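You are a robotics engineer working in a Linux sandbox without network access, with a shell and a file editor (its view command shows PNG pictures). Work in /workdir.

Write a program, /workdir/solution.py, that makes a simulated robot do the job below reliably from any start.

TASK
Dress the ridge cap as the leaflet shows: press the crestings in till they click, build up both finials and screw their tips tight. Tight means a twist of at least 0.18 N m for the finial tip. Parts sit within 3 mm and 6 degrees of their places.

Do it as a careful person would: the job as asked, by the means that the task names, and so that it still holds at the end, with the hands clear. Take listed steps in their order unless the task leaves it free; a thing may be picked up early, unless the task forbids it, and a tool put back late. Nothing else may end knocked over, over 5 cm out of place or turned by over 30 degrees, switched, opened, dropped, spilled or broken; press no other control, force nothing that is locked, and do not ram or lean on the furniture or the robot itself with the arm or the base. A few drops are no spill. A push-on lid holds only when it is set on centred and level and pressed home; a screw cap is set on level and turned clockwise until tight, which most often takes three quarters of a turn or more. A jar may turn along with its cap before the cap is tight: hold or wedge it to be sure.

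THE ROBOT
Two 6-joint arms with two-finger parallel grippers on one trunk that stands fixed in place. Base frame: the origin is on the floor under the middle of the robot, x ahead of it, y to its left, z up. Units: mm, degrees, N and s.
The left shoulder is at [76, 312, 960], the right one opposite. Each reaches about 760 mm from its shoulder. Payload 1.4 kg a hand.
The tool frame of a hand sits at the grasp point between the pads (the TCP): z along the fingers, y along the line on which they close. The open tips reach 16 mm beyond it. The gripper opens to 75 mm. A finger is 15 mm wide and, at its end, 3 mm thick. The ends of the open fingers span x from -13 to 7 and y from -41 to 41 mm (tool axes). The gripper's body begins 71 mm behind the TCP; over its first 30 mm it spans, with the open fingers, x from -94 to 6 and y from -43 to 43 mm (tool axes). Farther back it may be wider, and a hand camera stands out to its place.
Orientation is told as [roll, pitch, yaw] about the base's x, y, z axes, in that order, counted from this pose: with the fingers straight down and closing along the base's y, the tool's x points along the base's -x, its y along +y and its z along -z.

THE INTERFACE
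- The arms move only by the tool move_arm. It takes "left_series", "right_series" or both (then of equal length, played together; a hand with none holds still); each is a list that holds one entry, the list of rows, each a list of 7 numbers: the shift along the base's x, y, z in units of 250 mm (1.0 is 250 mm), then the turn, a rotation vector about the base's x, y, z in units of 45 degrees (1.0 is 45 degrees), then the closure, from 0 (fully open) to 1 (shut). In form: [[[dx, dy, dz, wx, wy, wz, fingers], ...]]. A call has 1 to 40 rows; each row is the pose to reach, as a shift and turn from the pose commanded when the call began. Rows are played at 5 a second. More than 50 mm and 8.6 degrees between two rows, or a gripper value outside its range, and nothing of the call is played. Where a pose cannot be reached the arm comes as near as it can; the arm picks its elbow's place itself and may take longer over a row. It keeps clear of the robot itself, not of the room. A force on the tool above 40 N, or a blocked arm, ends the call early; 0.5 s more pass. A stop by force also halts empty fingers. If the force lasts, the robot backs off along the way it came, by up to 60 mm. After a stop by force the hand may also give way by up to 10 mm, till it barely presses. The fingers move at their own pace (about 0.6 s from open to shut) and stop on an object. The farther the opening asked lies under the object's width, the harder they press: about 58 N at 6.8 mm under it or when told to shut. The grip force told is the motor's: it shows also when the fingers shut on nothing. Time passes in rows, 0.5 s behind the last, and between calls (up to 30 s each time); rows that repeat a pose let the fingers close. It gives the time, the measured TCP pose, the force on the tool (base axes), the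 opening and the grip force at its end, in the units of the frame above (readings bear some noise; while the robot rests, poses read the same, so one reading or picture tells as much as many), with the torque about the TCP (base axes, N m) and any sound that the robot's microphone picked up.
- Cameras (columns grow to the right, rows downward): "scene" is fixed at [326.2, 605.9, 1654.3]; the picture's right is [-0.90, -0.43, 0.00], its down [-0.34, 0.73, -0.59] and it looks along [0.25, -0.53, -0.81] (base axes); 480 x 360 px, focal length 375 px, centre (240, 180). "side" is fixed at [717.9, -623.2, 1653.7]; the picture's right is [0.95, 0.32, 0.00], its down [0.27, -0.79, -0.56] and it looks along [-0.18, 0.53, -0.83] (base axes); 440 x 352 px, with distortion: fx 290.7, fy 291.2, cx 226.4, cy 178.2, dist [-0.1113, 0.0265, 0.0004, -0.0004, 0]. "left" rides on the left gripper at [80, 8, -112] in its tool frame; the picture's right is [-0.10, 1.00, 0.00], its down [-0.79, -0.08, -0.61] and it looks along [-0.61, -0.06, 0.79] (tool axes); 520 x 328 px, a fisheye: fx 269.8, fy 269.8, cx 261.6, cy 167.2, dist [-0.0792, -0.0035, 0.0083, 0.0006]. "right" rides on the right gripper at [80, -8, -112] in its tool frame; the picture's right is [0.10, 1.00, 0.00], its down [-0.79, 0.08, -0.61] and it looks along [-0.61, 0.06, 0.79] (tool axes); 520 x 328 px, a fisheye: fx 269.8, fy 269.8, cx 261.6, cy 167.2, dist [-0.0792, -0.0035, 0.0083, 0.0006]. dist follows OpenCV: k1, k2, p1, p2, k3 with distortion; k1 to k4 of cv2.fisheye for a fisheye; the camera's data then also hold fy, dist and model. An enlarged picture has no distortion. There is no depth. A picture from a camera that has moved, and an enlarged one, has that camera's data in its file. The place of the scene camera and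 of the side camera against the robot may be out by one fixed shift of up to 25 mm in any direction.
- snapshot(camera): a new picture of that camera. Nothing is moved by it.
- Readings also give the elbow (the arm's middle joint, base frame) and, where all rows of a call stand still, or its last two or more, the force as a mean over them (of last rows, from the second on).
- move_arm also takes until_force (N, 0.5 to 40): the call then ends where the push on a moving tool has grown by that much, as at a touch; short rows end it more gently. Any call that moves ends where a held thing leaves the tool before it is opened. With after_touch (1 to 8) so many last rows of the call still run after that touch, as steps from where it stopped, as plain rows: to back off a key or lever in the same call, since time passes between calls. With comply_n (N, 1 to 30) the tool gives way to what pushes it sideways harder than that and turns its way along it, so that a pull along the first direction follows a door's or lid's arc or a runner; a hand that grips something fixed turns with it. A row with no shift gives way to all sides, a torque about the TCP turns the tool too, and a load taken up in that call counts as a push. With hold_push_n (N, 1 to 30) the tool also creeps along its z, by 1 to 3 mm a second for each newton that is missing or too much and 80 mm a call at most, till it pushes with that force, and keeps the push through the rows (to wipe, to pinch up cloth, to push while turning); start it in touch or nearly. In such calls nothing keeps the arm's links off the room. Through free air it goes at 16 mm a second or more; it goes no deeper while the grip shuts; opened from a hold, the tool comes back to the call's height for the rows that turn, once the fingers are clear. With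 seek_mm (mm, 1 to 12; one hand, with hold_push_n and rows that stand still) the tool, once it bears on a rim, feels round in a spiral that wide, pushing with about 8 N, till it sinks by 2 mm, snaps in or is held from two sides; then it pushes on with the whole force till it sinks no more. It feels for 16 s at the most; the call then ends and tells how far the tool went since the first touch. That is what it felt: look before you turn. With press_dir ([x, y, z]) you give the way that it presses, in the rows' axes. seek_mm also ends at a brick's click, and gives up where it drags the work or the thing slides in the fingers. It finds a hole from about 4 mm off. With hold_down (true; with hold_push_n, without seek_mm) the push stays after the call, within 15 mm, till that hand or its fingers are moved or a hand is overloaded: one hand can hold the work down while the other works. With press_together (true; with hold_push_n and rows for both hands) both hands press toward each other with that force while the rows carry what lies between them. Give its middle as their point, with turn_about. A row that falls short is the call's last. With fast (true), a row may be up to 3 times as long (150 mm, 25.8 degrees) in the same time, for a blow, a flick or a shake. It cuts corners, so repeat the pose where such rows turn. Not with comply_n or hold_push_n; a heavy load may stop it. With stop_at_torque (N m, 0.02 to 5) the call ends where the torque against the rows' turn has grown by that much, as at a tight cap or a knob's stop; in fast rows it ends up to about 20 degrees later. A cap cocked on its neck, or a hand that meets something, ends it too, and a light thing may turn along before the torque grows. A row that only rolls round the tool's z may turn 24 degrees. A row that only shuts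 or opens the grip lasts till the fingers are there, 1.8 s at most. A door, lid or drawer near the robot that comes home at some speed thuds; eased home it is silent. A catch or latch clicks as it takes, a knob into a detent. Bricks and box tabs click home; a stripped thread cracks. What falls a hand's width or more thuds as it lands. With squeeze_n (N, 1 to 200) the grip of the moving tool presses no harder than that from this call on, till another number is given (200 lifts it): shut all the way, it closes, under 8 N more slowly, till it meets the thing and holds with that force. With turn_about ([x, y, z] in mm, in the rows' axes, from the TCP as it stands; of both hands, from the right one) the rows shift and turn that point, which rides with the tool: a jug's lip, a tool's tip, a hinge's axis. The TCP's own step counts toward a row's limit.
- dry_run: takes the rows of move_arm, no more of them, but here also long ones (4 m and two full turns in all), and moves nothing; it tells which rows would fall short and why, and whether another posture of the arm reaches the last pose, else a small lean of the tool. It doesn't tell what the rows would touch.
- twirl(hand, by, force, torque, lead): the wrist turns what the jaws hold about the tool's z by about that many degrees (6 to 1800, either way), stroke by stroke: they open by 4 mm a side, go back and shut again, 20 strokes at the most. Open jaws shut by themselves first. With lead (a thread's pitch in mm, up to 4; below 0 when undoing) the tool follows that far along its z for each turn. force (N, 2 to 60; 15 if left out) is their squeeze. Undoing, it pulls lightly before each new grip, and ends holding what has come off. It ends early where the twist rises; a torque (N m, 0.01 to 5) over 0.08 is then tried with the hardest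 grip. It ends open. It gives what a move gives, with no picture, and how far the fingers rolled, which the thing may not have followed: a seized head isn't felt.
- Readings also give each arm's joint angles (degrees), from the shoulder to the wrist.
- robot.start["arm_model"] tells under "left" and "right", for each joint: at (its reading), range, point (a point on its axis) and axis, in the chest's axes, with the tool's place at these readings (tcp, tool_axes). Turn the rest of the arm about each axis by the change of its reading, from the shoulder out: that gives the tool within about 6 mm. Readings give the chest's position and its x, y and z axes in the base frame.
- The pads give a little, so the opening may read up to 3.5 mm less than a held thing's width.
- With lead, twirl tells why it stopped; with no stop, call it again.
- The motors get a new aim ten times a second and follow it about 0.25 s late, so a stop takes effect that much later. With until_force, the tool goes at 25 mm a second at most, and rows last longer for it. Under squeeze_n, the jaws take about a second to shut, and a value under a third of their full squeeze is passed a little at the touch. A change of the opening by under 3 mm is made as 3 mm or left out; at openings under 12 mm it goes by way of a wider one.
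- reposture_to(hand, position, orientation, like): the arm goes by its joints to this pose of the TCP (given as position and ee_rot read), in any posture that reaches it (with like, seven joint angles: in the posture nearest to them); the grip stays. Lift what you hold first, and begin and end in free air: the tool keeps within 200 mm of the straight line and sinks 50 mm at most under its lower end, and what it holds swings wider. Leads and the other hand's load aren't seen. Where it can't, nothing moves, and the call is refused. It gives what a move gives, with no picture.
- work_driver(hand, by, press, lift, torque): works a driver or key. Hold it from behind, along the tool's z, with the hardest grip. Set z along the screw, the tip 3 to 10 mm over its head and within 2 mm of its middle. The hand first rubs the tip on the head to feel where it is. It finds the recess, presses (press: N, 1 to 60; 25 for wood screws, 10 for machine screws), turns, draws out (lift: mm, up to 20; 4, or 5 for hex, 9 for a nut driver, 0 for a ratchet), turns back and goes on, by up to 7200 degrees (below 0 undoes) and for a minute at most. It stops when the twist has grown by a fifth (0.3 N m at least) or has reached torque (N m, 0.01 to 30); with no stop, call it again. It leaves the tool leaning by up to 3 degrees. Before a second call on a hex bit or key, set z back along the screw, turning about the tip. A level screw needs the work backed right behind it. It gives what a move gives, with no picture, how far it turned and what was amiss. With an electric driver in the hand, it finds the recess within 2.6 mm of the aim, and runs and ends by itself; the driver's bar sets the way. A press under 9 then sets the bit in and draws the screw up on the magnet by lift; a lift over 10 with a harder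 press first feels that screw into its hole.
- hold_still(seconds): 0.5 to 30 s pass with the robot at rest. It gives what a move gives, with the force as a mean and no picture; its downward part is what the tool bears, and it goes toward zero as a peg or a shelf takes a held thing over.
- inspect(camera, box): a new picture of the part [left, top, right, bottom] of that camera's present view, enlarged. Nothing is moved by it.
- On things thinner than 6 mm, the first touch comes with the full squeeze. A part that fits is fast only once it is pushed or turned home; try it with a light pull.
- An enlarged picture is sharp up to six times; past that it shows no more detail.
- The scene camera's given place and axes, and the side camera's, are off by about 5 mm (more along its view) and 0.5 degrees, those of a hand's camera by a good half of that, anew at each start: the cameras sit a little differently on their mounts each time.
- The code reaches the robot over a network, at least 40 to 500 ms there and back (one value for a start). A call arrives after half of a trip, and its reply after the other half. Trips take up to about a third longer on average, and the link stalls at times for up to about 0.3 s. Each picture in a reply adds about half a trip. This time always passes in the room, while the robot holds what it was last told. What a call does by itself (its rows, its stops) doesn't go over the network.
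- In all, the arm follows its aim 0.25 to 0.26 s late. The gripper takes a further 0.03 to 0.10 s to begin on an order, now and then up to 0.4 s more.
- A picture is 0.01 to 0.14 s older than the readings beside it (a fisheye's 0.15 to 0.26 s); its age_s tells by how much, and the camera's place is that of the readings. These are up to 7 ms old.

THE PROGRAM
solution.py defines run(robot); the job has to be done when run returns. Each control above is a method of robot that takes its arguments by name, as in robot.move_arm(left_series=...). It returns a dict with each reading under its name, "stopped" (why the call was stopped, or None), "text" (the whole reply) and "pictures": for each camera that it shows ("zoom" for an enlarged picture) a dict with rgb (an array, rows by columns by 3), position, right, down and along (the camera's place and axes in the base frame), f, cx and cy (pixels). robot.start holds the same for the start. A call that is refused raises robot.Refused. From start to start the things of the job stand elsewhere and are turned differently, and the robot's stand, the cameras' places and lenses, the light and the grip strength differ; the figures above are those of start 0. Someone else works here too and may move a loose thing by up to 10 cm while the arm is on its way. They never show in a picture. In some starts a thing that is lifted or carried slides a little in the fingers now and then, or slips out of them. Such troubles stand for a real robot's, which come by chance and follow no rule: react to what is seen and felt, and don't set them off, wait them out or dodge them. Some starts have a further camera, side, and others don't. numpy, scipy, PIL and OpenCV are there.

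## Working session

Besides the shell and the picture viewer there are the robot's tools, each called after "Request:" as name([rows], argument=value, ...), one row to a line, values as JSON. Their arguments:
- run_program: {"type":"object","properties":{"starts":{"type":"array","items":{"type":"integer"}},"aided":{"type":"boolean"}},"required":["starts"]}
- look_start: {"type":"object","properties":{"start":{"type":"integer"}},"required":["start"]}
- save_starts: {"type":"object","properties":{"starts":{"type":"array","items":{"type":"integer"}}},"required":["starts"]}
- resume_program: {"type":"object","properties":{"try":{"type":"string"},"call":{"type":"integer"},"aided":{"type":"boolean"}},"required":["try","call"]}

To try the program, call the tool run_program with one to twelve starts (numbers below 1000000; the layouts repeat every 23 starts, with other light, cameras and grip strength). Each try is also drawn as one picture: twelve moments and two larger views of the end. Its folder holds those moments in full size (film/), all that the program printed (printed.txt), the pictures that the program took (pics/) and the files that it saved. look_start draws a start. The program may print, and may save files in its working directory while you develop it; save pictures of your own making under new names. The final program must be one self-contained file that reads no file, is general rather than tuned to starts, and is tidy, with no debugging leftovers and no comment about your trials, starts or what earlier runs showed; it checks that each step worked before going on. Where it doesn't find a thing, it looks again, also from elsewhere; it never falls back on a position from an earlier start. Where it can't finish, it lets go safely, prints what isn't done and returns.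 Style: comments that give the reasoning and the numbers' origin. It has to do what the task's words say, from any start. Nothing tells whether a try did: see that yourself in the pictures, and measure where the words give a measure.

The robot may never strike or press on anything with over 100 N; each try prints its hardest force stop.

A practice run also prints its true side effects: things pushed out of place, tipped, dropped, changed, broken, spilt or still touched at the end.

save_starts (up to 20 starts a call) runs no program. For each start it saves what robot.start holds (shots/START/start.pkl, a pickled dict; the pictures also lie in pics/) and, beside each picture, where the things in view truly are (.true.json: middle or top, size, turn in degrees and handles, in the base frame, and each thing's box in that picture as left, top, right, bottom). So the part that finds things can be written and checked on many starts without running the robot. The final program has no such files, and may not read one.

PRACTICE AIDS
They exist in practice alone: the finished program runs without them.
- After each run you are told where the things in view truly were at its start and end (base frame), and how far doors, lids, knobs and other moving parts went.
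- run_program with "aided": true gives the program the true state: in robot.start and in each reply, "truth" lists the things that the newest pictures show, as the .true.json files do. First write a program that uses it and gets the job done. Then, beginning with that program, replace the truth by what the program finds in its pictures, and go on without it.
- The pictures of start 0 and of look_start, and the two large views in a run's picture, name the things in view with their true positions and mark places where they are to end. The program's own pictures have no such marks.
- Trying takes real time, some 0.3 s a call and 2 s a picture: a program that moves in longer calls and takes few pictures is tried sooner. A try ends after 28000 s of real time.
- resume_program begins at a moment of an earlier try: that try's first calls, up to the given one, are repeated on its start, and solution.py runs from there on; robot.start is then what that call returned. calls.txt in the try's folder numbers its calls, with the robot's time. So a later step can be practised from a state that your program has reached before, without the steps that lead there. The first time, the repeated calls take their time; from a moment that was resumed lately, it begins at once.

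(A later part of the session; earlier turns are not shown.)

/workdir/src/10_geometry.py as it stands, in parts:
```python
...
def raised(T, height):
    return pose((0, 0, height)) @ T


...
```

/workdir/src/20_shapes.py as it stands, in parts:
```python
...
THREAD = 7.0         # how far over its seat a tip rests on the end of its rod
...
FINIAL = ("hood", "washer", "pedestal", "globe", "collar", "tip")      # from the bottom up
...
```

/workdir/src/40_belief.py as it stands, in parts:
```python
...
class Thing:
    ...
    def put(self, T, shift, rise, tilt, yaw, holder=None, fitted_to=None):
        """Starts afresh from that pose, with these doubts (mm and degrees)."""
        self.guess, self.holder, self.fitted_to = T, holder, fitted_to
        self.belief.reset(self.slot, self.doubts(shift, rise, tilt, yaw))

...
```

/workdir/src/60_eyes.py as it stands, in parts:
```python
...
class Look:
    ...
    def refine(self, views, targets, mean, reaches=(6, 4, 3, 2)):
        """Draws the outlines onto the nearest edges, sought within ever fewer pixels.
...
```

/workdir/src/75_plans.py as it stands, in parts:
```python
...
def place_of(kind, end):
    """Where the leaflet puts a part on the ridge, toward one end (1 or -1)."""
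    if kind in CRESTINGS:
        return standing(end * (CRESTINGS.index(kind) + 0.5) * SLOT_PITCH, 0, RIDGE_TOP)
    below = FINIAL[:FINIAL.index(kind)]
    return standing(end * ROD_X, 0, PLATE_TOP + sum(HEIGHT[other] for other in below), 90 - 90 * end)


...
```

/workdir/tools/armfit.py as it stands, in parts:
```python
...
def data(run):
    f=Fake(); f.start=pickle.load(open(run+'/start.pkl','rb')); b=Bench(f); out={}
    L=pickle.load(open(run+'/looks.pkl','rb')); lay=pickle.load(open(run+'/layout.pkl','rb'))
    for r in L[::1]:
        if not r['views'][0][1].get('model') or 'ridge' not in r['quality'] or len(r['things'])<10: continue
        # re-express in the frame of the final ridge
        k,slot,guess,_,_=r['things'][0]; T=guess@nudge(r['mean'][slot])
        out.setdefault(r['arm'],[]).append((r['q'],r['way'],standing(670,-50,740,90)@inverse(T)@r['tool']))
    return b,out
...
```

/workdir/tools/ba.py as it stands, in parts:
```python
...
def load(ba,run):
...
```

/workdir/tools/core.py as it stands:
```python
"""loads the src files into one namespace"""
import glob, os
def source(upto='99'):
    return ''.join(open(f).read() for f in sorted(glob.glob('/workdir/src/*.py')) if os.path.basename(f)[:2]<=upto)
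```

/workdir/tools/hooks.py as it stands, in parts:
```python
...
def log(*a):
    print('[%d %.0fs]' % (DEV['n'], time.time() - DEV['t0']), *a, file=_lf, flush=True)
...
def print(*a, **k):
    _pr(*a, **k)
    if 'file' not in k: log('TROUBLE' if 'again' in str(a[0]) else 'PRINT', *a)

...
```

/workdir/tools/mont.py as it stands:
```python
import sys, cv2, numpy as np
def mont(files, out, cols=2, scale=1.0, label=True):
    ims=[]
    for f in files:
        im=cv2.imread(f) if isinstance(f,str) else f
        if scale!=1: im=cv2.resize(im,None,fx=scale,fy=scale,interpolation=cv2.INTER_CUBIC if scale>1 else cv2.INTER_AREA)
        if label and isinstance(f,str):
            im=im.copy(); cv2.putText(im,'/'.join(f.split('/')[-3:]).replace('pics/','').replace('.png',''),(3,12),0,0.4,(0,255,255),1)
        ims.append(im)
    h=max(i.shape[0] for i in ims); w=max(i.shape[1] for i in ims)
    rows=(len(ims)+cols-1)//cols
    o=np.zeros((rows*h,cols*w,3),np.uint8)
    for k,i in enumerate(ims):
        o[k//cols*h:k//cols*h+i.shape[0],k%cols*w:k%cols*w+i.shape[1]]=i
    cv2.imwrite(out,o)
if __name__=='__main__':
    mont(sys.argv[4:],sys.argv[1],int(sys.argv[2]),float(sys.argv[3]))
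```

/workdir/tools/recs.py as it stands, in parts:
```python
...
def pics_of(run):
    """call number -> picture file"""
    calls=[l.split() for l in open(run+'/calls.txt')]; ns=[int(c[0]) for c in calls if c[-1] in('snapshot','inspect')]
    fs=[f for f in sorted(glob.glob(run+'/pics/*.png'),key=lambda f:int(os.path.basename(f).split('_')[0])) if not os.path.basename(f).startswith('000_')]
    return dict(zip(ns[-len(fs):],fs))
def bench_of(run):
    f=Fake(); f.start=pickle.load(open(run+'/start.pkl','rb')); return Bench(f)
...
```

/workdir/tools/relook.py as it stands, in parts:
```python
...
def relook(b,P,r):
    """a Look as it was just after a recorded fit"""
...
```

```bash
cd /workdir; cat src/75_plans.py src/30_pictures.py; cat tools/hooks.py
```

```text
# ---------------------------------------------------------------- choosing how to hold a part

# How high on the part the pads' middle is set, how wide the part is there, and by how much the
# fingers open beyond that. The fingertips' corners lie about 9 mm below the pads' middle, and so
# just clear the table, the hood's slope, the lily's curls and the clover's lower leaves.
Grip = namedtuple("Grip", "height width spare")
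GRIPS = dict(lily=Grip(59.5, 21.8, 12), clover=Grip(55, 22, 10), ring=Grip(26, 37, 12),
             hood=Grip(52, 33.6, 16), washer=Grip(10, 34.2, 16), pedestal=Grip(37, 27.4, 16),
             globe=Grip(23, 48.2, 14), collar=Grip(10.5, 34.2, 16), tip=Grip(12.5, 28.2, 16),
             knob=Grip(71.7, 9.4, 20))      # a tip by its top, where knob and taper both bear
LETTING_GO = 5.0     # mm by which the fingers open to let a part go
RAKING = 45.0        # mm by which a hood that is too far to grip is drawn nearer

Plan = namedtuple("Plan", "cost arm part take put")


def place_of(kind, end):
    """Where the leaflet puts a part on the ridge, toward one end (1 or -1)."""
    if kind in CRESTINGS:
        return standing(end * (CRESTINGS.index(kind) + 0.5) * SLOT_PITCH, 0, RIDGE_TOP)
    below = FINIAL[:FINIAL.index(kind)]
    return standing(end * ROD_X, 0, PLATE_TOP + sum(HEIGHT[other] for other in below), 90 - 90 * end)


def entry_of(kind):
    """How high a part is over its place when its lower end comes to the slot or the rod."""
    return TENON if kind in CRESTINGS else ROD_TOP - place_of(kind, 1)[2, 3]


def holding(kind, lean, bearing):
    """The tool's pose in the frame of the part that it holds."""
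    R = hand_axes(lean, bearing)
    return pose(GRIPS[kind].height * UP - R @ PAD, R)


def shortfall(value, least, ample):
    """0 for an ample value, rising to 1 at the least that will do, and endless below that."""
    return np.inf if value < least else (max(ample - value, 0) / (ample - least)) ** 2


def strain(arm, T):
    """How awkward a pose is. The elbow is straight at a reading of 14 degrees. Under 50 the arm
    trembles as it moves, and under 29 it can't be set to a millimetre at all."""
    if arm.beyond_reach(T):
        return np.inf
    q, miss = arm.joints_for(T, arm.zero)
    if miss > 0.5:
        return np.inf
    return (shortfall(arm.room_in_joints(np.r_[q[:2], 90, q[3:]]), 3, 15) + 2 * shortfall(q[2], 29, 62)
            + 0.05 * ((q[4] - 90) / 30) ** 2)


def stance_cost(arm, tool, width, rise, cloud):
    """How awkward and cramped it is for the hand to stand there, that far open, and to rise."""
    cost = strain(arm, tool) + strain(arm, raised(tool, rise))
    if cost < np.inf:
        fingers, body = gaps(arm, tool, width, cloud)
        cost += shortfall(fingers, 0, 8) + 2 * shortfall(body, 3, 18)
    return cost


def outward(arm, T):
    """The bearing, in the frame of an upright part at T, that leads away from the shoulder."""
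    return heading(T[:3, 3] - arm.points[0]) - heading(T[:3, 0])


def stances(arm, kind, T, lean, width, rise, cloud):
    """The cost of each bearing, in the part's frame, from which the hand can hold the part at T
    and rise with it."""
    costs = {bearing: stance_cost(arm, T @ holding(kind, lean, bearing), width, rise, cloud)
             for bearing in ((-90, 90) if kind in CRESTINGS else range(0, 360, 10))
             if abs(wrap(bearing - outward(arm, T))) < 80}
    return {bearing: cost for bearing, cost in costs.items() if cost < np.inf}


def longest_stroke(arm, T, cloud):
    """The hand's poses, 8 degrees apart and in the frame of a tip at T, along the longest
    clockwise arc that it can make with ease."""
    def easy(hand):
        return stance_cost(arm, T @ hand, GRIPS["tip"].width + GRIPS["tip"].spare, 0, cloud) < 1.3

    def sweep(lean, angles):
        return list(takewhile(easy, (holding("tip", lean, outward(arm, T) + a) for a in angles)))

    return max((sweep(lean, range(4, 70, 8))[::-1] + sweep(lean, range(-4, -70, -8))
                for lean in (55, 60, 65, 70)), key=len)


def plans(arm, part, goal, cloud):
    """Ways to take a part and bring it to its goal with the same lean of the hand.

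    Only the hood has a front, so only it must be held from the same side at both ends.
    """
    kind, grip = part.kind, GRIPS[part.kind]
    for lean in np.arange(30, 70, 2.5):
        takes = stances(arm, kind, upright(part.at()), lean, grip.width + grip.spare, 15, cloud)
        puts = takes and stances(arm, kind, goal, lean, grip.width + LETTING_GO, entry_of(kind) + 6, cloud)
        for a, b in product(takes, puts):
            if a == b or kind != "hood":
                yield Plan(takes[a] + puts[b] + 0.01 * lean, arm, part,
                           holding(kind, lean, a), holding(kind, lean, b))


def cheapest(options):
    """Of options that begin with their cost, the best one that will do at all."""
    return min((option for option in options if option[0] < np.inf), key=lambda option: option[0], default=None)


def holds(arm, part, grip, lean, cloud):
    """Plans for just lifting a finial's part by one of the GRIPS."""
    T, width = upright(part.at()), GRIPS[grip].width + GRIPS[grip].spare
    for swing in range(-45, 46, 5):
        hand = holding(grip, lean, outward(arm, T) + swing)
        yield Plan(stance_cost(arm, T @ hand, width, 15, cloud), arm, part, hand, hand)


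def easiest_hold(arm, part, cloud):
    return cheapest(plan for lean in np.arange(35, 70, 2.5) for plan in holds(arm, part, part.kind, lean, cloud))


def hooks(arm, hood, hand, cloud):
    """Plans for raking a hood nearer with a tip that the hand holds by its knob, from the tip's -x.

    Tilted outward, the tip reaches some 35 mm beyond the pads, and the 45 degree shoulder of its
    foot stands about upright. The waist over that shoulder is laid 5 mm behind the neck's far edge.
    """
    T = upright(hood.at())
    for tilt, swing in product((40, 45, 50, 55), range(-20, 21, 5)):
        frame = standing(0, 0, HEIGHT["hood"], outward(arm, T) + swing)
        start = (frame @ pose((GRIPS["hood"].width / 2 + 5, 0, 0), turn((0, -tilt, 0)))
                 @ pose((8.6, 0, -19.9)) @ hand)
        back = pose(-RAKING * frame[:3, 0])
        cost = sum(stance_cost(arm, T @ tool, 0, 25, cloud) for tool in (start, back @ start))
        room = gap_to(BOUNDS["hood"], apply(inverse(T @ back), cloud))
        yield Plan(cost + shortfall(room, 0, 10) + ((tilt - 50) / 15) ** 2, arm, hood, start, back @ start)


def easiest_raking(arm, hood, tip, cloud):
    """The cost of raking a hood nearer, and the plans for taking the tip and for hooking with it."""
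    options = []
    for lean in range(20, 50, 5):
        take = cheapest(holds(arm, tip, "knob", lean, cloud))
        take = take and take._replace(put=holding("knob", lean, 0))
        hook = take and cheapest(hooks(arm, hood, take.put, cloud))
        options += [(take.cost + hook.cost, take, hook)] if hook else []
    return cheapest(options)


def spots_for(arm, kind, hand, goal, visited, cloud):
    """Costs and poses at which a part, held that way, can be set down to be taken again for its goal.

    It should keep away from where the camera will hang, 137 mm behind the fingers, when the hand
    comes to the visited places from the shoulder's side or 25 degrees off it.
    """
    shoulder, grip = arm.points[0] * (1, 1, 0), GRIPS[kind]
    visited = np.array(visited) * (1, 1, 0)
    cameras = np.vstack([visited - 137 * unit(visited - shoulder) @ turn((0, 0, a)) for a in (-25, 0, 25)])
    size = np.linalg.norm(SHAPES[kind].corners[:, :2], axis=1).max()
    for radius, bearing in product(range(450, 700, 30), range(-50, 51, 5)):
        place = shoulder + turn((0, 0, bearing)) @ (radius, 0, 0)
        room = np.linalg.norm(cloud[:, :2] - place[:2], axis=1).min() - size
        if room < 15 or not on_work_area(place, size + 20):
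            continue
        cost = (shortfall(room, 10, 40) + np.linalg.norm(place[:2] - goal[:2, 3]) / 400
                + np.exp(-np.square(cameras - place).sum(1) / (size + 30) ** 2).sum())
        for swing in range(-40, 41, 20):
            T = standing(*place[:2], TABLE, bearing + swing - heading(hand[:3, 2]))
            askew = wrap(outward(arm, T) - outward(arm, goal)) / 60 if kind == "hood" else 0
            yield cost + askew ** 2 + stance_cost(arm, T @ hand, grip.width + grip.spare, 15, cloud), T

# ---------------------------------------------------------------- pictures

class View:
    """One picture with its lens, and the edges in it."""

    def __init__(self, picture):
        self.rgb = picture["rgb"]
        self.size = np.array(self.rgb.shape[1::-1])
        U, _, V = np.linalg.svd(np.column_stack([picture[k] for k in ("right", "down", "along")]))
        self.told_pose = pose(picture["position"], U @ V)
        self.focal = np.array([picture["f"], picture.get("fy", picture["f"])])
        self.centre = np.array([picture["cx"], picture["cy"]]) - 0.5
        self.fisheye = None
        if picture.get("model") == "fisheye":
            self.fisheye = np.r_[picture["dist"][::-1], 1.0]
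        # The root evens out the contrast of edges in light and in shade.
        self.image = cv2.GaussianBlur(np.sqrt(self.rgb.astype(np.float32) * 255), (0, 0), 0.8)
        self._edge_maps = {}

    def pixels(self, points):
        """Where points of the camera's frame show in the picture."""
        across, depth = points[..., :2], points[..., 2:]
        if self.fisheye is None:
            return across / np.maximum(depth, 1e-3) * self.focal + self.centre
        r = np.linalg.norm(across, axis=-1, keepdims=True) + 1e-9
        angle = np.arctan2(r, depth)
        bent = angle * np.polyval(self.fisheye, np.minimum(angle, 1.4) ** 2)
        return across * bent / r * self.focal + self.centre

    def rays(self, pixels):
        """The directions, in the camera's frame, in which pixels of the fisheye look."""
        m = (np.asarray(pixels, float) - self.centre) / self.focal
        angle = bent = np.linalg.norm(m, axis=-1, keepdims=True)
        for _ in range(8):
            angle = bent / np.polyval(self.fisheye, np.minimum(angle, 1.4) ** 2)
        return np.concatenate([unit(m) * np.sin(angle), np.cos(angle)], -1)

    def shows(self, points, margin=3):
        at = self.pixels(points)
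        # The fisheye's picture turns black some 60 degrees off its axis.
        return ((at > margin) & (at < self.size - 1 - margin)).all(-1) & (unit(points)[..., 2] > 0.5)

    def edge_offsets(self, at, normals, sign, reach):
        """How far along its normal each point has its likeliest edge, and that edge's strength.

        sign is 1 where the picture should get darker along the normal, -1 brighter, 0 either.
        """
        steps = np.arange(-reach - 2, reach + 2.1)
        along = normals[:, ::-1] * (-1, 1)
        profile = 0
        for aside in (-2, 0, 2):
            P = ((at + aside * along)[:, None] + steps[:, None] * normals[:, None]).astype(np.float32)
            profile += cv2.remap(self.image, P[..., 0], P[..., 1], cv2.INTER_LINEAR,
                                 borderMode=cv2.BORDER_REPLICATE) / 3
        slope = (profile[:, 2:] - profile[:, :-2]) / 2
        strength = np.sqrt((slope ** 2).mean(2))
        before, here, after = strength[:, :-2], strength[:, 1:-1], strength[:, 2:]
        steps = steps[2:-2]
        peak = np.where((here >= before) & (here > after), here, 0)
        merit = peak / (peak + 2.5) * np.exp(-0.5 * (steps / (0.7 * reach)) ** 2)
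        merit *= np.where(slope[:, 1:-1, 2] * sign[:, None] > 0, 0.5, 1)
        best = np.arange(len(at)), merit.argmax(1)
        curve = np.minimum(before[best] - 2 * here[best] + after[best], -1e-6)
        offset = steps[best[1]] + np.clip(0.5 * (before[best] - after[best]) / curve, -0.5, 0.5)
        return offset, peak[best]

    def edge_maps(self, shrink):
        """How much of an edge there is near each pixel of the picture shrunk by that factor.

        Maps 0 to 15 are for the ways in which it may get brighter, 16 to 23 for edges of either
        sign. The mean over all ways is taken off, so that clutter earns nothing.
        """
        if shrink not in self._edge_maps:
            small = cv2.resize(self.image, None, fx=1 / shrink, fy=1 / shrink,
                               interpolation=cv2.INTER_AREA).min(2)
            gx, gy = cv2.Sobel(small, cv2.CV_32F, 1, 0) / 8, cv2.Sobel(small, cv2.CV_32F, 0, 1) / 8
            size = np.hypot(gx, gy) + 1e-3
            maps = []
            for a in np.arange(16, dtype=np.float32) * np.float32(np.pi / 8):
                m = size / (size + 4) * np.maximum((gx * np.cos(a) + gy * np.sin(a)) / size, 0) ** 6
                maps.append(cv2.GaussianBlur(cv2.dilate(m, np.ones((3, 3))), (0, 0), 1))
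            maps = np.array(maps)
            opposite = np.roll(maps, 8, 0)
            maps = np.concatenate([np.maximum(maps, 0.5 * opposite),
                                   0.7 * np.maximum(maps, opposite)[:8]]) - maps.mean(0)
            maps[:, [0, -1]] = maps[:, :, [0, -1]] = 0
            self._edge_maps[shrink] = maps
        return self._edge_maps[shrink]


def hidden(points, solids):
    """Which points of the camera's frame lie behind any of the solids (shape, pose)."""
    result = np.zeros(len(points), bool)
    distance = np.linalg.norm(points, axis=1)
    rays = points / distance[:, None]
    for shape, T in solids:
        middle = apply(T, shape.middle)
        near = np.nonzero(~result & (np.linalg.norm(np.cross(rays, middle), axis=1) < shape.radius))[0]
        if len(near):
            t = apply(T, shape.corners)[shape.triangles[shape.facing(T)]]
            walls = np.cross(t, np.roll(t, -1, 1))
            a, b, c = (rays[near] @ walls[:, k].T for k in range(3))
            i, j = np.nonzero((a <= 0) & (b <= 0) & (c <= 0))
            depth = (walls[j, 0] * t[j, 2]).sum(1) / (a[i, j] + b[i, j] + c[i, j] - 1e-12)
            result[near[i[(depth > 0) & (depth < distance[near[i]] - 0.6)]]] = True
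    return result


Contour = namedtuple("Contour", "own points at normals rim sign")


def contour(view, shape, T, others=(), most=300):
    """Points on the outline and the creases of a shape, as far as the view should show them.

    They come in the shape's own frame, in the camera's and in pixels, with outward normals.
    """
    front = shape.facing(T)[shape.faces_at]
    rim = front[:, 0] != front[:, 1]
    edges = np.nonzero(rim | (shape.creased & front[:, 0]))[0]
    A, B = (apply(T, shape.corners[shape.edges[edges, k]]) for k in (0, 1))
    length = np.linalg.norm(unit(A) - unit(B), axis=1) * view.focal[0]
    ends = np.cumsum(length)
    stations = np.arange(2, ends[-1], 4.0)
    i = np.searchsorted(ends, stations)
    points = B[i] + (A - B)[i] * ((ends[i] - stations) / length[i])[:, None]
    keep = np.nonzero(view.shows(points))[0]
    keep = keep[::1 + len(keep) // (2 * most)]
    keep = keep[~hidden(points[keep], [*others, (shape, T)])]
    i, points = i[keep], points[keep]
    at = view.pixels(points)
    normals = unit(view.pixels(points + 0.01 * unit(B - A)[i]) - at)[:, ::-1] * (1, -1)
    outward = shape.normals[shape.faces_at[edges[i]]].sum(1) @ T[:3, :3].T
    flip = (normals * (view.pixels(points + 0.01 * outward) - at)).sum(1) < 0
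    normals[flip] *= -1
    return Contour(apply(inverse(T), points), points, at, normals, rim[edges[i]],
                   (rim * shape.tone)[edges[i]])

# ---- development hooks
import pickle, time, os, traceback, copy
np.set_printoptions(precision=2, suppress=True, linewidth=200)
DEV = dict(n=0, t0=time.time(), truth=[], looks=[], moves=[], t=0)
_lf = open('log.txt', 'w')
def log(*a):
    print('[%d %.0fs]' % (DEV['n'], time.time() - DEV['t0']), *a, file=_lf, flush=True)
class Proxy:
    def __init__(s, r): s._r = r; s.start = r.start; s.Refused = r.Refused; DEV['truth0'] = r.start.get('truth')
    def __getattr__(s, name):
        f = getattr(s._r, name)
        def g(**k):
            r = f(**k); DEV['n'] += 1
            if r.get('truth'): DEV['truth'] = r['truth']
            for p in r.get('pictures', {}).values(): p['n'] = DEV['n']
            if name not in ('snapshot', 'inspect'):
                extra = {a: b for a, b in r.items() if not a.startswith(('left_', 'right_', 'chest', 'left joints', 'right joints')) and a not in ('t', 'text', 'stopped', 'pictures', 'truth', 'stops so far')}
                if extra: log('EXTRA', extra)
            return r
        return g
_vi = View.__init__
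def _v(self, p): _vi(self, p); self.n = p.get('n', 0); self.pic = {k: v for k, v in p.items() if k != 'rgb'}
View.__init__ = _v
def nm(t): return t.kind if isinstance(t, Thing) else 'f%d' % t
def overlay(look, view, targets, tag=''):
    im = view.rgb[..., ::-1].copy(); k = 2 if view.fisheye is not None else 1
    im = cv2.resize(im, None, fx=k, fy=k, interpolation=cv2.INTER_CUBIC)
    for v, t, o, _ in look.outlines([view], targets, look.belief.mean):
        off, st = view.edge_offsets(o.at, o.normals, o.sign, 3)
        for p, a, b in zip(o.at, off, st):
            cv2.circle(im, tuple(np.round(((p + .5) * k - .5) * 8).astype(int)), 8, (0, 200, 0) if abs(a) < 1.5 and b > 1 else (0, 0, 255), -1, cv2.LINE_AA, 3)
    cv2.imwrite('o%04d%s.jpg' % (view.n, tag), im)
_acc = Look.accept
def _a(self, views, targets, mean, *a, **k):
    arm = self.arm
    rec = dict(arm=arm.name, q=arm.q, way=arm.way, width=arm.width, mean0=self.belief.mean.copy(), mean1=mean.copy(), views=[(v.n, v.pic) for v in views],
               things=[(t.kind, t.slot, t.guess if not t.fitted_to else t.fitted_to.at() @ t.guess, t.holder and t.holder.name, t in targets) for t in self.things], told_mount=arm.told_mount, sig0=np.sqrt(np.diag(self.belief.cov)))
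    before = arm.tool(); r = _acc(self, views, targets, mean, *a, **k); after = arm.tool()
    rec.update(mean=self.belief.mean.copy(), tool=after, quality={nm(t): self.quality[t] for t in targets}); DEV['looks'].append(rec)
    log('  fit', arm.name[0], [v.n for v in views], 'd', after[:3, 3] - before[:3, 3], turn_of(after @ inverse(before)),
        ' '.join('%s:%.2f/%d' % (nm(t), self.quality[t], self.seen[t]) for t in targets if self.seen[t]))
    for v in views: overlay(self, v, targets)
    return r
Look.accept = _a
def truth_of(t, truth=None):
    T = t.at() if t.holder is None else t.holder.tool() @ t.at(); best = None
    for d in truth or DEV['truth']:
        if t.kind in d['name'].replace('cresting', ''):
            lo, hi = t.shape.corners.min(0), t.shape.corners.max(0)
            if t.kind in CRESTINGS: lo[2] = -TENON
            e = apply(T, (lo + hi) / 2) - d['centre']
            if best is None or np.linalg.norm(e) < np.linalg.norm(best[0]): best = e, d
    return best
def report(b, truth=None):
    for t in b.things:
        T = t.at(); r = truth_of(t, truth)
        log('   ', t.kind, T[:3, 3], 'yaw %.1f' % heading(T[:3, 0]), '' if r is None or np.linalg.norm(r[0]) > 60 else ('err', r[0], r[1]['yaw']))
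    for a in b.arms:
        m = b.belief.mean; log(a.name, 'off', m[a.offset], 'sag', m[a.sag], 'play', m[a.play], 'base', m[a.base], 'mount', m[a.mount], 'lead', a.lead, a.droop)
def dump(b=None):
    pickle.dump(DEV['looks'], open('looks.pkl', 'wb'))
def save(b, tag):
    rs = [a.robot for a in b.arms]; rp = [a.reply for a in b.arms]
    for a in b.arms: a.robot = None; a.reply = {k: v for k, v in a.reply.items() if k != 'pictures'}
    d = dict(belief=(b.belief.mean, b.belief.cov), emptied=b.emptied, n=DEV['n'],
             arms=[{k: v for k, v in vars(a).items() if k not in ('belief', 'robot', 'held', 'other')} for a in b.arms],
             things=[(t.slot[0], {k: v for k, v in vars(t).items() if k not in ('belief', 'holder', 'fitted_to')}, t.holder and t.holder.name or (t.fitted_to and 'ridge')) for t in b.things])
    pickle.dump(d, open('ck_%s.pkl' % tag, 'wb')); log('CHECKPOINT', tag, DEV['n'])
    for a, r, p in zip(b.arms, rs, rp): a.robot, a.reply = r, p
def restore(robot, d, start):
    keep = robot.start; robot.start = start; b = Fitter(robot); robot.start = keep
    b.belief.mean, b.belief.cov = d['belief']; b.emptied = d['emptied']; DEV['n'] = d['n']
    for a, v in zip(b.arms, d['arms']): vars(a).update(v)
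    pool = {t.slot[0]: t for t in [b.ridge] + b.spare}
    for s, v, h in d['things']:
        t = pool.pop(s); vars(t).update(v); b.things.append(t)
        if h == 'ridge': t.fitted_to = b.ridge
        for a in b.arms:
            if a.name == h: t.holder, a.held = a, t
    b.spare = list(pool.values())
    return b
def resume(robot, run, tag):
    d = pickle.load(open('/workdir/runs/%s/ck_%s.pkl' % (run, tag), 'rb'))
    st = pickle.load(open('/workdir/runs/%s/start.pkl' % run, 'rb')); pickle.dump(st, open('start.pkl', 'wb')); return restore(Proxy(robot), d, st)
def begin(robot):
    pickle.dump(dict(robot.start), open('start.pkl', 'wb')); return Bench(Proxy(robot))
def begin(robot):
    pickle.dump(dict(robot.start), open('start.pkl', 'wb')); return Fitter(Proxy(robot))
_set = Arm.settle
def _s(self, goal, point, tol, *a, **k):
    n = DEV['n']; m0 = self.off_by(goal, point, np.ones(6))[0]; r = _set(self, goal, point, tol, *a, **k)
    log('  settle', m0, '->', self.off_by(goal, point, np.ones(6))[0], 'tries', DEV['n'] - n, 'J3 %.0f' % self.q[2]); return r
Arm.settle = _s
def state(a, goal=None, tag=''):
    T = a.tool(); s = ''
    if a.held and goal is not None:
        E = inverse(goal) @ T @ a.held.at(); s = 'part %s %s' % (E[:3, 3], turn_of(E))
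    log(tag, 'tool', T[:3, 3], s, 'F', a.reply[a.name + '_contact_force'], 'w', a.width, a.squeeze, 'lag', a.aim - a.q)
def trace(cls, name, after=None, before=None):
    f = getattr(cls, name)
    def g(self, *a, **k):
        if before: before(self, *a, **k)
        r = f(self, *a, **k)
        if after: after(self, r, *a, **k)
        return r
    setattr(cls, name, g)
def tru(t):
    r = truth_of(t)
    return '' if r is None or np.linalg.norm(r[0]) > 40 else 'TRUE %s yaw %s tilt %s z %s err %s' % (r[1]['centre'], r[1]['yaw'], r[1].get('tilt'), r[1].get('foot_top_z'), r[0])
def pstate(b, arm, place, tag):
    E = inverse(b.ridge.at() @ place) @ arm.held.in_room()
    log(tag, arm.held.kind, 'off', E[:3, 3], turn_of(E), 'F', arm.reply[arm.name + '_contact_force'], 'w', arm.width, 'J3 %.0f' % arm.q[2], tru(arm.held))
trace(Fitter, 'take', lambda b, r, p, *a: log('TAKEN', p.part.kind, 'w', p.arm.width, 'in-hand off', (p.put @ p.part.at())[:3, 3], turn_of(p.put @ p.part.at()), tru(p.part)),
      lambda b, p, *a: log('PLAN', p.part.kind, p.arm.name, '%.2f' % p.cost, 'lean %.1f' % angle_between(p.take[:3, 2], -UP), p.part.at()[:3, 3], 'bearing %.0f' % heading((p.part.at() @ p.take)[:3, 2])))
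trace(Fitter, 'set_down', lambda b, r, arm: log('SETDOWN', [(t.kind, t.at()[:2, 3].round(), tru(t)) for t in b.loose() if np.linalg.norm(t.at()[:2, 3] - arm.tool()[:2, 3]) < 75]))
trace(Fitter, 'line_up', lambda b, r, arm, place, *a, **k: pstate(b, arm, place, 'LINED'))
for _n in ('enter', 'press', 'lower'): trace(Fitter, _n, lambda b, r, arm, place, _n=_n: pstate(b, arm, place, _n.upper()))
def _fitted(b, r, kind, end, *a, **k):
    t = [t for t in b.things if t.kind == kind and t.fitted_to and np.sign(t.guess[0, 3]) == end][0]
    log('FITTED', kind, end, b.belief.mean[t.slot], 'proof %.2f' % DEV['proof'].get(t, -1), tru(t)); save(b, '%s%d' % (kind, end))
trace(Fitter, 'fit', _fitted)
trace(Fitter, 'recover', None, lambda b, *a: save(b, 'trouble%d' % DEV['n']))
trace(Bench, 'survey', lambda b, r: (log('SURVEYED missing', b.missing()), save(b, 'survey')))
trace(Bench, 'identify', lambda b, r, look, px: log('  ident', r and (r.kind, r.at()[:3, 3].round(), '%.2f' % look.quality[r]), look.on_level(px, 25).round()))
trace(Arm, 'sync', lambda a, r: log('  sync', a.name, a.aim_known))
_pr = print
def print(*a, **k):
    _pr(*a, **k)
    if 'file' not in k: log('TROUBLE' if 'again' in str(a[0]) else 'PRINT', *a)

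_snd = Arm.send
def _sn(self, aims, closures, **o):
    q0, a0 = self.q.copy(), self.aim.copy(); r = _snd(self, aims, closures, **o)
    import sys; f = sys._getframe(1); L = f.f_locals
    DEV['moves'].append(dict(n=DEV['n'], arm=self.name, by=f.f_code.co_name, q0=q0, a0=a0, aims=np.array(aims), q=self.q.copy(), done=r, held=self.held and self.held.kind, free=L.get('free'), path=np.array(L['path']) if 'path' in L else None,
        tq=self.weight_torques(self.q), unit=self.yield_under(UP, self.q), F=self.reply[self.name + '_contact_force'], M=self.reply[self.name + '_ft_torque'], t=self.reply['t'], w=self.width, tool=self.tool()))
    return r
Arm.send = _sn
def dump(b=None):
    pickle.dump(DEV['looks'], open('looks.pkl', 'wb')); pickle.dump(DEV['moves'], open('moves.pkl', 'wb'))
# ---- truth watch: a thing is new if nothing of its name has been seen within 4 mm of there
SEEN = {}
def watch(truth):
    held = [a.held.kind for a in DEV['b'].arms if a.held] if DEV.get('b') else []
    for d in truth:
        c = np.array(d['centre']); L = SEEN.setdefault(d['name'], [])
        if not L or min(np.linalg.norm(c - e) for e in L) > 4:
            if DEV['n'] > 80 and not any(h in d['name'].replace('cresting', '') for h in held): log('MOVED', d['name'], c, 'yaw', d['yaw'], 'tilt', d.get('tilt'))
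            L.append(c)
_pg = Proxy.__getattr__
def _g(s, name):
    f = _pg(s, name)
    def g(**k):
        r = f(**k)
        if r.get('truth'): watch(r['truth'])
        return r
    return g
Proxy.__getattr__ = _g
_bi = Bench.__init__
def _b(self, robot): _bi(self, robot); DEV['b'] = self; watch(robot.start.get('truth') or [])
Bench.__init__ = _b
_lk = Bench.look
def _l(self, arm, *spots):
    H = arm.held and arm.held.at(); r = _lk(self, arm, *spots); DEV['proof'] = r.proof
    import sys; f = sys._getframe(1)
    if f.f_code.co_name == 'sight': log('  sight', f.f_locals['part'].kind, '%.2f' % r.proof[f.f_locals['part']])
    if arm.held:
        E = inverse(H) @ arm.held.at()
        if np.linalg.norm(E[:3, 3]) > 1.5 or np.linalg.norm(turn_of(E)) > 2.5 or r.proof[arm.held] < .4: log('INHAND', arm.held.kind, E[:3, 3], turn_of(E), 'q %.2f' % r.proof[arm.held], 'w', arm.width, tru(arm.held))
    if f.f_code.co_name == 'measure': log('  tip h %.1f' % self.off_place(f.f_locals['tip'], f.f_locals['place'])[2], 'ridge', self.ridge.at()[:3, 3], tru(f.f_locals['tip']))
    return r
Bench.look = _l
trace(Fitter, 'tighten', lambda b, r, arm, arc: log('TIGHTEN', r, arm.twist, len(arc)))
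trace(Fitter, 'screw', lambda b, r, arm, tip, place: log('SCREWED h %.1f' % (inverse(b.ridge.at() @ place) @ tip.at())[2, 3], tru(tip)))
def fitted(b, kind, end): return any(t.kind == kind and t.fitted_to and np.sign(t.guess[0, 3]) == end for t in b.things)
def go_on(b, kinds=CRESTINGS + FINIAL):
    for kind in kinds:
        for end in (1, -1):
            if not fitted(b, kind, end): b.fill(kind, end)
def few_strokes(n):
    global STROKES; STROKES = n; f = Fitter.screw
    def g(*a):
        try: f(*a)
        except Trouble as e:
            if 'tight' not in str(e): raise
    Fitter.screw = g
_run = run
def run(robot):
    try: pickle.dump(dict(robot.start), open('start.pkl', 'wb')); _run(Proxy(robot))
    except Exception: log(traceback.format_exc())
    finally: dump()
trace(Fitter, 'rake', lambda b, r, t, p, *a: log('RAKED', p.part.at()[:3, 3], heading(p.part.at()[:3, 0]), tru(p.part)), lambda b, t, p, *a: (log('RAKE', p.cost, p.part.at()[:3, 3], heading(p.part.at()[:3, 0])), save(b, 'rake%d' % DEV['n'])))
```

```bash
cd /workdir; cat tools/relook.py; cat tools/ed.py; cat E F; ls runs | tail -20; ls runs/043_start27 | head -20; ls runs/043_start27 | wc -l; ls runs/043_start27/pics | head; df -h . | tail -1; nproc
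```

```text
exec(open('/workdir/tools/recs.py').read())
def relook(b,P,r):
    """a Look as it was just after a recorded fit"""
    a=b.arms[r['arm']!='left']; a.q,a.way,a.width,a.told_mount=r['q'],r['way'],r['width'],r['told_mount']
    b.belief.mean=r['mean'].copy(); b.belief.cov=np.diag(np.minimum(r['sig0'],1.0)**2*.3+1e-8)
    pool={t.slot[0]:t for t in [b.ridge]+b.spare}; things=[]; tg=[]
    for k,s,g,h,t in r['things']:
        th=pool[s[0]]; th.kind,th.guess,th.fitted_to=k,g,None; th.holder=h and b.arms[h!='left']; things.append(th)
        if t: tg.append(th)
    L=Look.__new__(Look); L.arm,L.belief,L.things=a,b.belief,things; L.views=[view_of(P,n,p) for n,p in r['views']]; L.wide=L.views[0]
    L.torques=a.weight_torques(a.q); L.quality,L.seen,L.proof={}, {}, {}; b.things=things
    return L,tg
def sub(f,a,b,n=1):
    f=f if f.startswith('/') else '/workdir/'+f
    s=open(f).read(); assert a in s,(f,a); open(f,'w').write(s.replace(a,b,n))
def cut(f,a,b,new):
    f=f if f.startswith('/') else '/workdir/'+f
    s=open(f).read(); i=s.index(a); j=s.index(b,i) if b else len(s); open(f,'w').write(s[:i]+new+s[j:])
#!/bin/sh
# events of a run: E 034_start1 [pattern] [max lines]   (034 alone: all its starts)
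cd /workdir; D=runs/$1; [ -d $D ] || D=$(ls -d runs/$1_start*)
for d in $D; do echo "== $d"; grep -E "${2:-TROUBLE|Error|thud}" $d/log.txt | sed 's/TRUE//; s/  */ /g; s/\.0\b//g; s/; the commanded pose is now the measured one//' | cut -c1-${W:-150} | head -${3:-30}; done 2>&1 | head -120
#!/bin/sh
# F run from to [width]
grep -v "  sync\|  fit\|CHECKP" /workdir/runs/$1/log.txt | sed 's/  */ /g; s/\.0\b//g; s/; the commanded pose is now the measured one//' | awk -F'[][ ]' -v a=$2 -v b=$3 '$2>=a && $2<=b' | cut -c1-${4:-170} | head -50
042_start28
042_start6
042_start7
042_start8
043_start23
043_start24
043_start25
043_start26
043_start27
043_start29
043_start30
043_start31
043_start32
043_start33
043_start34
043_start7
044_start23
044_start25
044_start27
044_start31
calls.txt
ck_clover-1.pkl
ck_clover1.pkl
ck_collar-1.pkl
ck_collar1.pkl
ck_globe-1.pkl
ck_globe1.pkl
ck_hood-1.pkl
ck_hood1.pkl
ck_lily-1.pkl
ck_lily1.pkl
ck_pedestal-1.pkl
ck_pedestal1.pkl
ck_rake561.pkl
ck_ring-1.pkl
ck_ring1.pkl
ck_survey.pkl
ck_tip-1.pkl
ck_tip1.pkl
ck_washer-1.pkl
462
000_left.json
000_left.png
000_right.json
000_right.png
000_scene.json
000_scene.png
000_side.json
000_side.png
004_left.json
004_left.png
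/dev/vda        252G  6.6G   75G   9% /
2
```

```bash
cd /workdir; cat tools/recs.py; cat tools/offline.py; grep -n "FITTED" runs/043_start27/log.txt | cut -c1-160 | head -8; ls runs/043_start27/pics | wc -l; ls runs/043_start27/pics | tail -4
```

```text
exec(open('/workdir/tools/offline.py').read())
import glob
def pics_of(run):
    """call number -> picture file"""
    calls=[l.split() for l in open(run+'/calls.txt')]; ns=[int(c[0]) for c in calls if c[-1] in('snapshot','inspect')]
    fs=[f for f in sorted(glob.glob(run+'/pics/*.png'),key=lambda f:int(os.path.basename(f).split('_')[0])) if not os.path.basename(f).startswith('000_')]
    return dict(zip(ns[-len(fs):],fs))
def bench_of(run):
    f=Fake(); f.start=pickle.load(open(run+'/start.pkl','rb')); return Bench(f)
def rec_scene(b,r):
    """camera pose and things (kind, pose in camera frame) of a recorded fit"""
    a=b.arms[r['arm']!='left']; m=r['mean']; hand=inverse(r['told_mount']@nudge(m[a.mount])); room=hand@inverse(r['tool'])
    return [(k,(hand if h else room)@g@nudge(m[s]),h) for k,s,g,h,t in r['things'] if h in(None,r['arm'])]
def view_of(P,n,p): return View(dict(p,rgb=cv2.imread(P[n])[...,::-1].copy()))
def rectify(v,T,y,x0,x1,z0,z1,s=10):
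    X,Z=np.meshgrid(np.arange(x0,x1,1/s),np.arange(z1,z0,-1/s)); Y=y(X,Z) if callable(y) else np.full_like(X,y)
    at=v.pixels(apply(T,np.stack([X,Y,Z],-1))).astype(np.float32); im=cv2.remap(v.rgb[...,::-1],at[...,0],at[...,1],cv2.INTER_CUBIC).copy()
    for x in range(x0,x1,5):
        for z in range(z0,z1,5): cv2.circle(im,((x-x0)*s,(z1-z)*s),1,(0,0,255) if x%10==0 and z%10==0 else (255,0,0),-1)
    for x in range(x0,x1,10): cv2.putText(im,str(x),((x-x0)*s,12),0,.4,(0,0,255))
    for z in range(z0,z1,10): cv2.putText(im,str(z),(0,(z1-z)*s),0,.4,(0,0,255))
    return im
import sys, os; sys.path.insert(0,'/workdir/tools'); os.environ['OMP_NUM_THREADS']='1'
import core, pickle, json
exec(core.source())
from mont import mont
np.set_printoptions(precision=2,suppress=True,linewidth=200)
class Fake:
    def __init__(s,n=0): s.start=pickle.load(open(f'/workdir/shots/{n}/start.pkl','rb'))
110:[130 239s] FITTED lily 1 [-0.06 -0.08  0.39  0.03 -0.07 -0.07] proof 0.49 TRUE [670.0, -25.0, 825.0] yaw -91.0 tilt 0 z [778.0, 873.0] err [-0.85 -5.04 -2.4
152:[189 328s] FITTED lily -1 [-0.05 -0.08  0.44  0.04  0.04  0.02] proof 0.51 TRUE [669.0, -76.0, 825.0] yaw -90.0 tilt 0 z [778.0, 873.0] err [ 0.05 -4.28 -2.
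187:[241 398s] FITTED clover 1 [ 0.01 -0.05  0.27  0.02 -0.02 -0.01] proof 0.53 TRUE [670.0, 25.0, 816.0] yaw -90.0 tilt 0 z [778.0, 853.0] err [-0.34 -5.89 -2.
234:[310 483s] FITTED clover -1 [-0.07 -0.31  0.64  0.04  0.02  0.02] proof 0.71 TRUE [669.0, -125.0, 816.0] yaw -90.0 tilt 0 z [778.0, 853.0] err [-0.06 -5.48 
272:[363 553s] FITTED ring 1 [ 0.12 -0.02  0.17 -0.    0.01 -0.03] proof 0.68 TRUE [670.0, 75.0, 806.0] yaw -89.0 tilt 0 z [778.0, 834.0] err [-0.36 -4.55 -2.15
306:[410 612s] FITTED ring -1 [-0.17 -0.04  0.23  0.01 -0.02  0.02] proof 0.70 
391:[561 837s] FITTED hood 1 [-0.08 -0.34  0.11  0.1  -0.13 -0.06] proof 0.72 TRUE [669.0, 143.0, 775.0] yaw 90.0 tilt 0 z [748.0, 802.0] err [ 1.99 -5.49 -0.78
498:[730 1113s] FITTED hood -1 [ 0.38  0.19 -0.02 -0.1  -0.02  0.16] proof 0.71 TRUE [669.0, -243.0, 775.0] yaw -90.0 tilt 0 z [748.0, 802.0] err [-2.51 -5.42 -
926
994_left.json
994_left.png
995_zoom.json
995_zoom.png
```

```bash
cd /workdir; cp -r src /tmp/src_bak5; cat > /tmp/absent.py <<'EOF'
exec(open('/workdir/tools/relook.py').read())
import re, collections
res=collections.defaultdict(list)
for run in sorted(glob.glob('/workdir/runs/043_start*')):
    if run.endswith('25'): continue
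    P=pics_of(run); b=bench_of(run); R=pickle.load(open(run+'/looks.pkl','rb'))
    byn={}
    for r in R: byn[r['views'][-1][0]]=r
    for l in open(run+'/log.txt'):
        m=re.match(r'\[(\d+) \S+ FITTED (\w+) (-?1)',l)
        if not m or m[2] not in FINIAL[:-1]: continue
        n,kind,end=int(m[1]),FINIAL[FINIAL.index(m[2])+1],int(m[3]); out=[]
        for k in (n-1,n):
            if k not in byn: continue
            L,tg=relook(b,P,byn[k]); t=[s for s in b.spare if s not in L.things][-1]; t.kind=kind
            tip=kind=='tip'; t.put(raised(place_of(kind,end),THREAD*tip),.4,2 if tip else .5,.3,.5,fitted_to=b.ridge); L.things=L.things+[t]
            L.refine(L.views,tg+[t],b.belief.mean); out.append((L.quality[t],L.seen[t]))
        if out: res[kind].append(max(q for q,s in out))
for k,v in res.items(): print(k,np.sort(v))
EOF
timeout 550 python3 /tmp/absent.py; for k in hood washer pedestal globe collar tip; do echo $k $(grep -h "FITTED $k" runs/043_start*/log.txt | sed 's/.*proof \([0-9.]*\).*/\1/' | sort -n | tr '\n' ' '); done
```

```text
hood 0.63 0.66 0.67 0.67 0.68 0.69 0.71 0.72 0.72 0.72 0.72 0.73 0.74 0.75 0.76 0.76 0.77 0.78 0.81 0.82 0.83 0.85
washer 0.65 0.79 0.80 0.85 0.90 0.91 0.91 0.91 0.91 0.91 0.92 0.92 0.92 0.92 0.92 0.93 0.93 0.94 0.94 0.95 0.96 0.96
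pedestal 0.34 0.46 0.56 0.57 0.62 0.63 0.66 0.67 0.70 0.71 0.72 0.73 0.73 0.73 0.74 0.76 0.77 0.78 0.78 0.80 0.82 0.85
globe 0.42 0.51 0.60 0.63 0.64 0.65 0.68 0.69 0.71 0.72 0.73 0.73 0.75 0.79 0.79 0.81 0.81 0.83 0.85 0.87 0.88 0.92
collar 0.50 0.53 0.57 0.58 0.60 0.60 0.60 0.61 0.61 0.62 0.63 0.64 0.64 0.66 0.66 0.66 0.66 0.67 0.68 0.69 0.72 0.72
tip 0.48 0.60 0.67 0.73 0.73 0.78 0.78 0.80 0.83 0.83 0.84 0.86 0.87 0.88 0.88 0.91 0.91 0.91 0.91 0.93 0.93 0.93
```

```bash
cd /workdir; cat > /tmp/t.py <<'EOF'
exec(open('/workdir/tools/relook.py').read())
run='/workdir/runs/043_start27'
R=pickle.load(open(run+'/looks.pkl','rb'))
print([[v[0] for v in r['views']] for r in R if 545<r['views'][-1][0]<570])
EOF
python3 /tmp/t.py; sed -n 383,392p runs/043_start27/log.txt | cut -c1-150
```

```text
[[546], [546], [547], [551], [551], [552], [558], [559], [565], [566], [569]]
[548 812s] ENTER hood off [ -0.22   1.79 152.11] [ 1.01 -0.21 -0.04] F [-0.2, -0.9, 0.3] w 31.0 J3 68 TRUE [669.0, 143.0, 929.0] yaw 90.0 tilt 0 z [90
[551 820s]   fit l [551] d [0.46 1.04 0.12] [ 0.07 -0.01  0.02] ridge:0.63/116 clover:0.62/62 clover:0.74/132 ring:0.91/49 ring:0.77/33 lily:0.75/109 
[551 821s]   fit l [551] d [ 0. -0. -0.] [-0.  0.  0.] hood:0.85/165
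[552 822s]   fit l [552] d [ 0.08 -0.11 -0.07] [-0.   -0.05 -0.01] ridge:0.69/148 clover:0.69/201 ring:0.66/81 lily:0.70/95 hood:0.75/258
[552 822s] LINED hood off [ 0.22  0.07 46.49] [-0.61 -0.04  0.09] F [0.9, 0.4, -1.2] w 31.0 J3 80 TRUE [669.0, 143.0, 822.0] yaw 90.0 tilt 1 z [794.0,
[553 826s] LOWER hood off [ 0.36  0.21 -1.59] [ 0.11 -0.06  0.08] F [-1.3, 0.6, 0.9] w 31.0 J3 80 TRUE [669.0, 143.0, 775.0] yaw 90.0 tilt 0 z [748.0,
[558 832s]   fit l [558] d [-0.13  0.39  0.25] [ 0.11 -0.   -0.02] ridge:0.71/132 clover:0.68/64 clover:0.74/116 ring:0.83/93 ring:0.80/35 lily:0.70/1
[559 833s]   fit l [559] d [ 0.06 -0.15 -0.05] [ 0.   -0.01 -0.  ] ridge:0.75/196 clover:0.72/178 ring:0.75/140 lily:0.69/77 hood:0.72/203
[561 837s] FITTED hood 1 [-0.08 -0.34  0.11  0.1  -0.13 -0.06] proof 0.72 TRUE [669.0, 143.0, 775.0] yaw 90.0 tilt 0 z [748.0, 802.0] err [ 1.99 -5.49
[561 837s] CHECKPOINT hood1 561
```

```bash
cd /workdir; sed -i 's/        for k in (n-1,n):/        n=max(k for k in byn if k<=n)\n        for k in (n-1,n):/' /tmp/absent.py; timeout 550 python3 /tmp/absent.py
```

```text
washer [0.09 0.11 0.12 0.22 0.23 0.24 0.25 0.26 0.31 0.32 0.32 0.33 0.34 0.35 0.36 0.36 0.37 0.39 0.39 0.54 0.56 0.57]
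pedestal [0.17 0.17 0.18 0.18 0.19 0.19 0.2  0.2  0.2  0.21 0.23 0.23 0.24 0.25 0.25 0.25 0.26 0.26 0.28 0.28 0.29 0.3 ]
globe [0.08 0.08 0.09 0.11 0.11 0.16 0.16 0.17 0.19 0.2  0.21 0.21 0.21 0.22 0.27 0.28 0.29 0.32 0.33 0.34 0.41 0.42]
collar [0.18 0.22 0.24 0.25 0.26 0.28 0.28 0.28 0.28 0.28 0.31 0.31 0.32 0.33 0.33 0.34 0.36 0.36 0.38 0.4  0.41 0.41]
tip [0.19 0.2  0.2  0.21 0.23 0.24 0.25 0.25 0.26 0.26 0.26 0.28 0.3  0.3  0.31 0.32 0.32 0.33 0.35 0.37 0.39 0.4 ]
```

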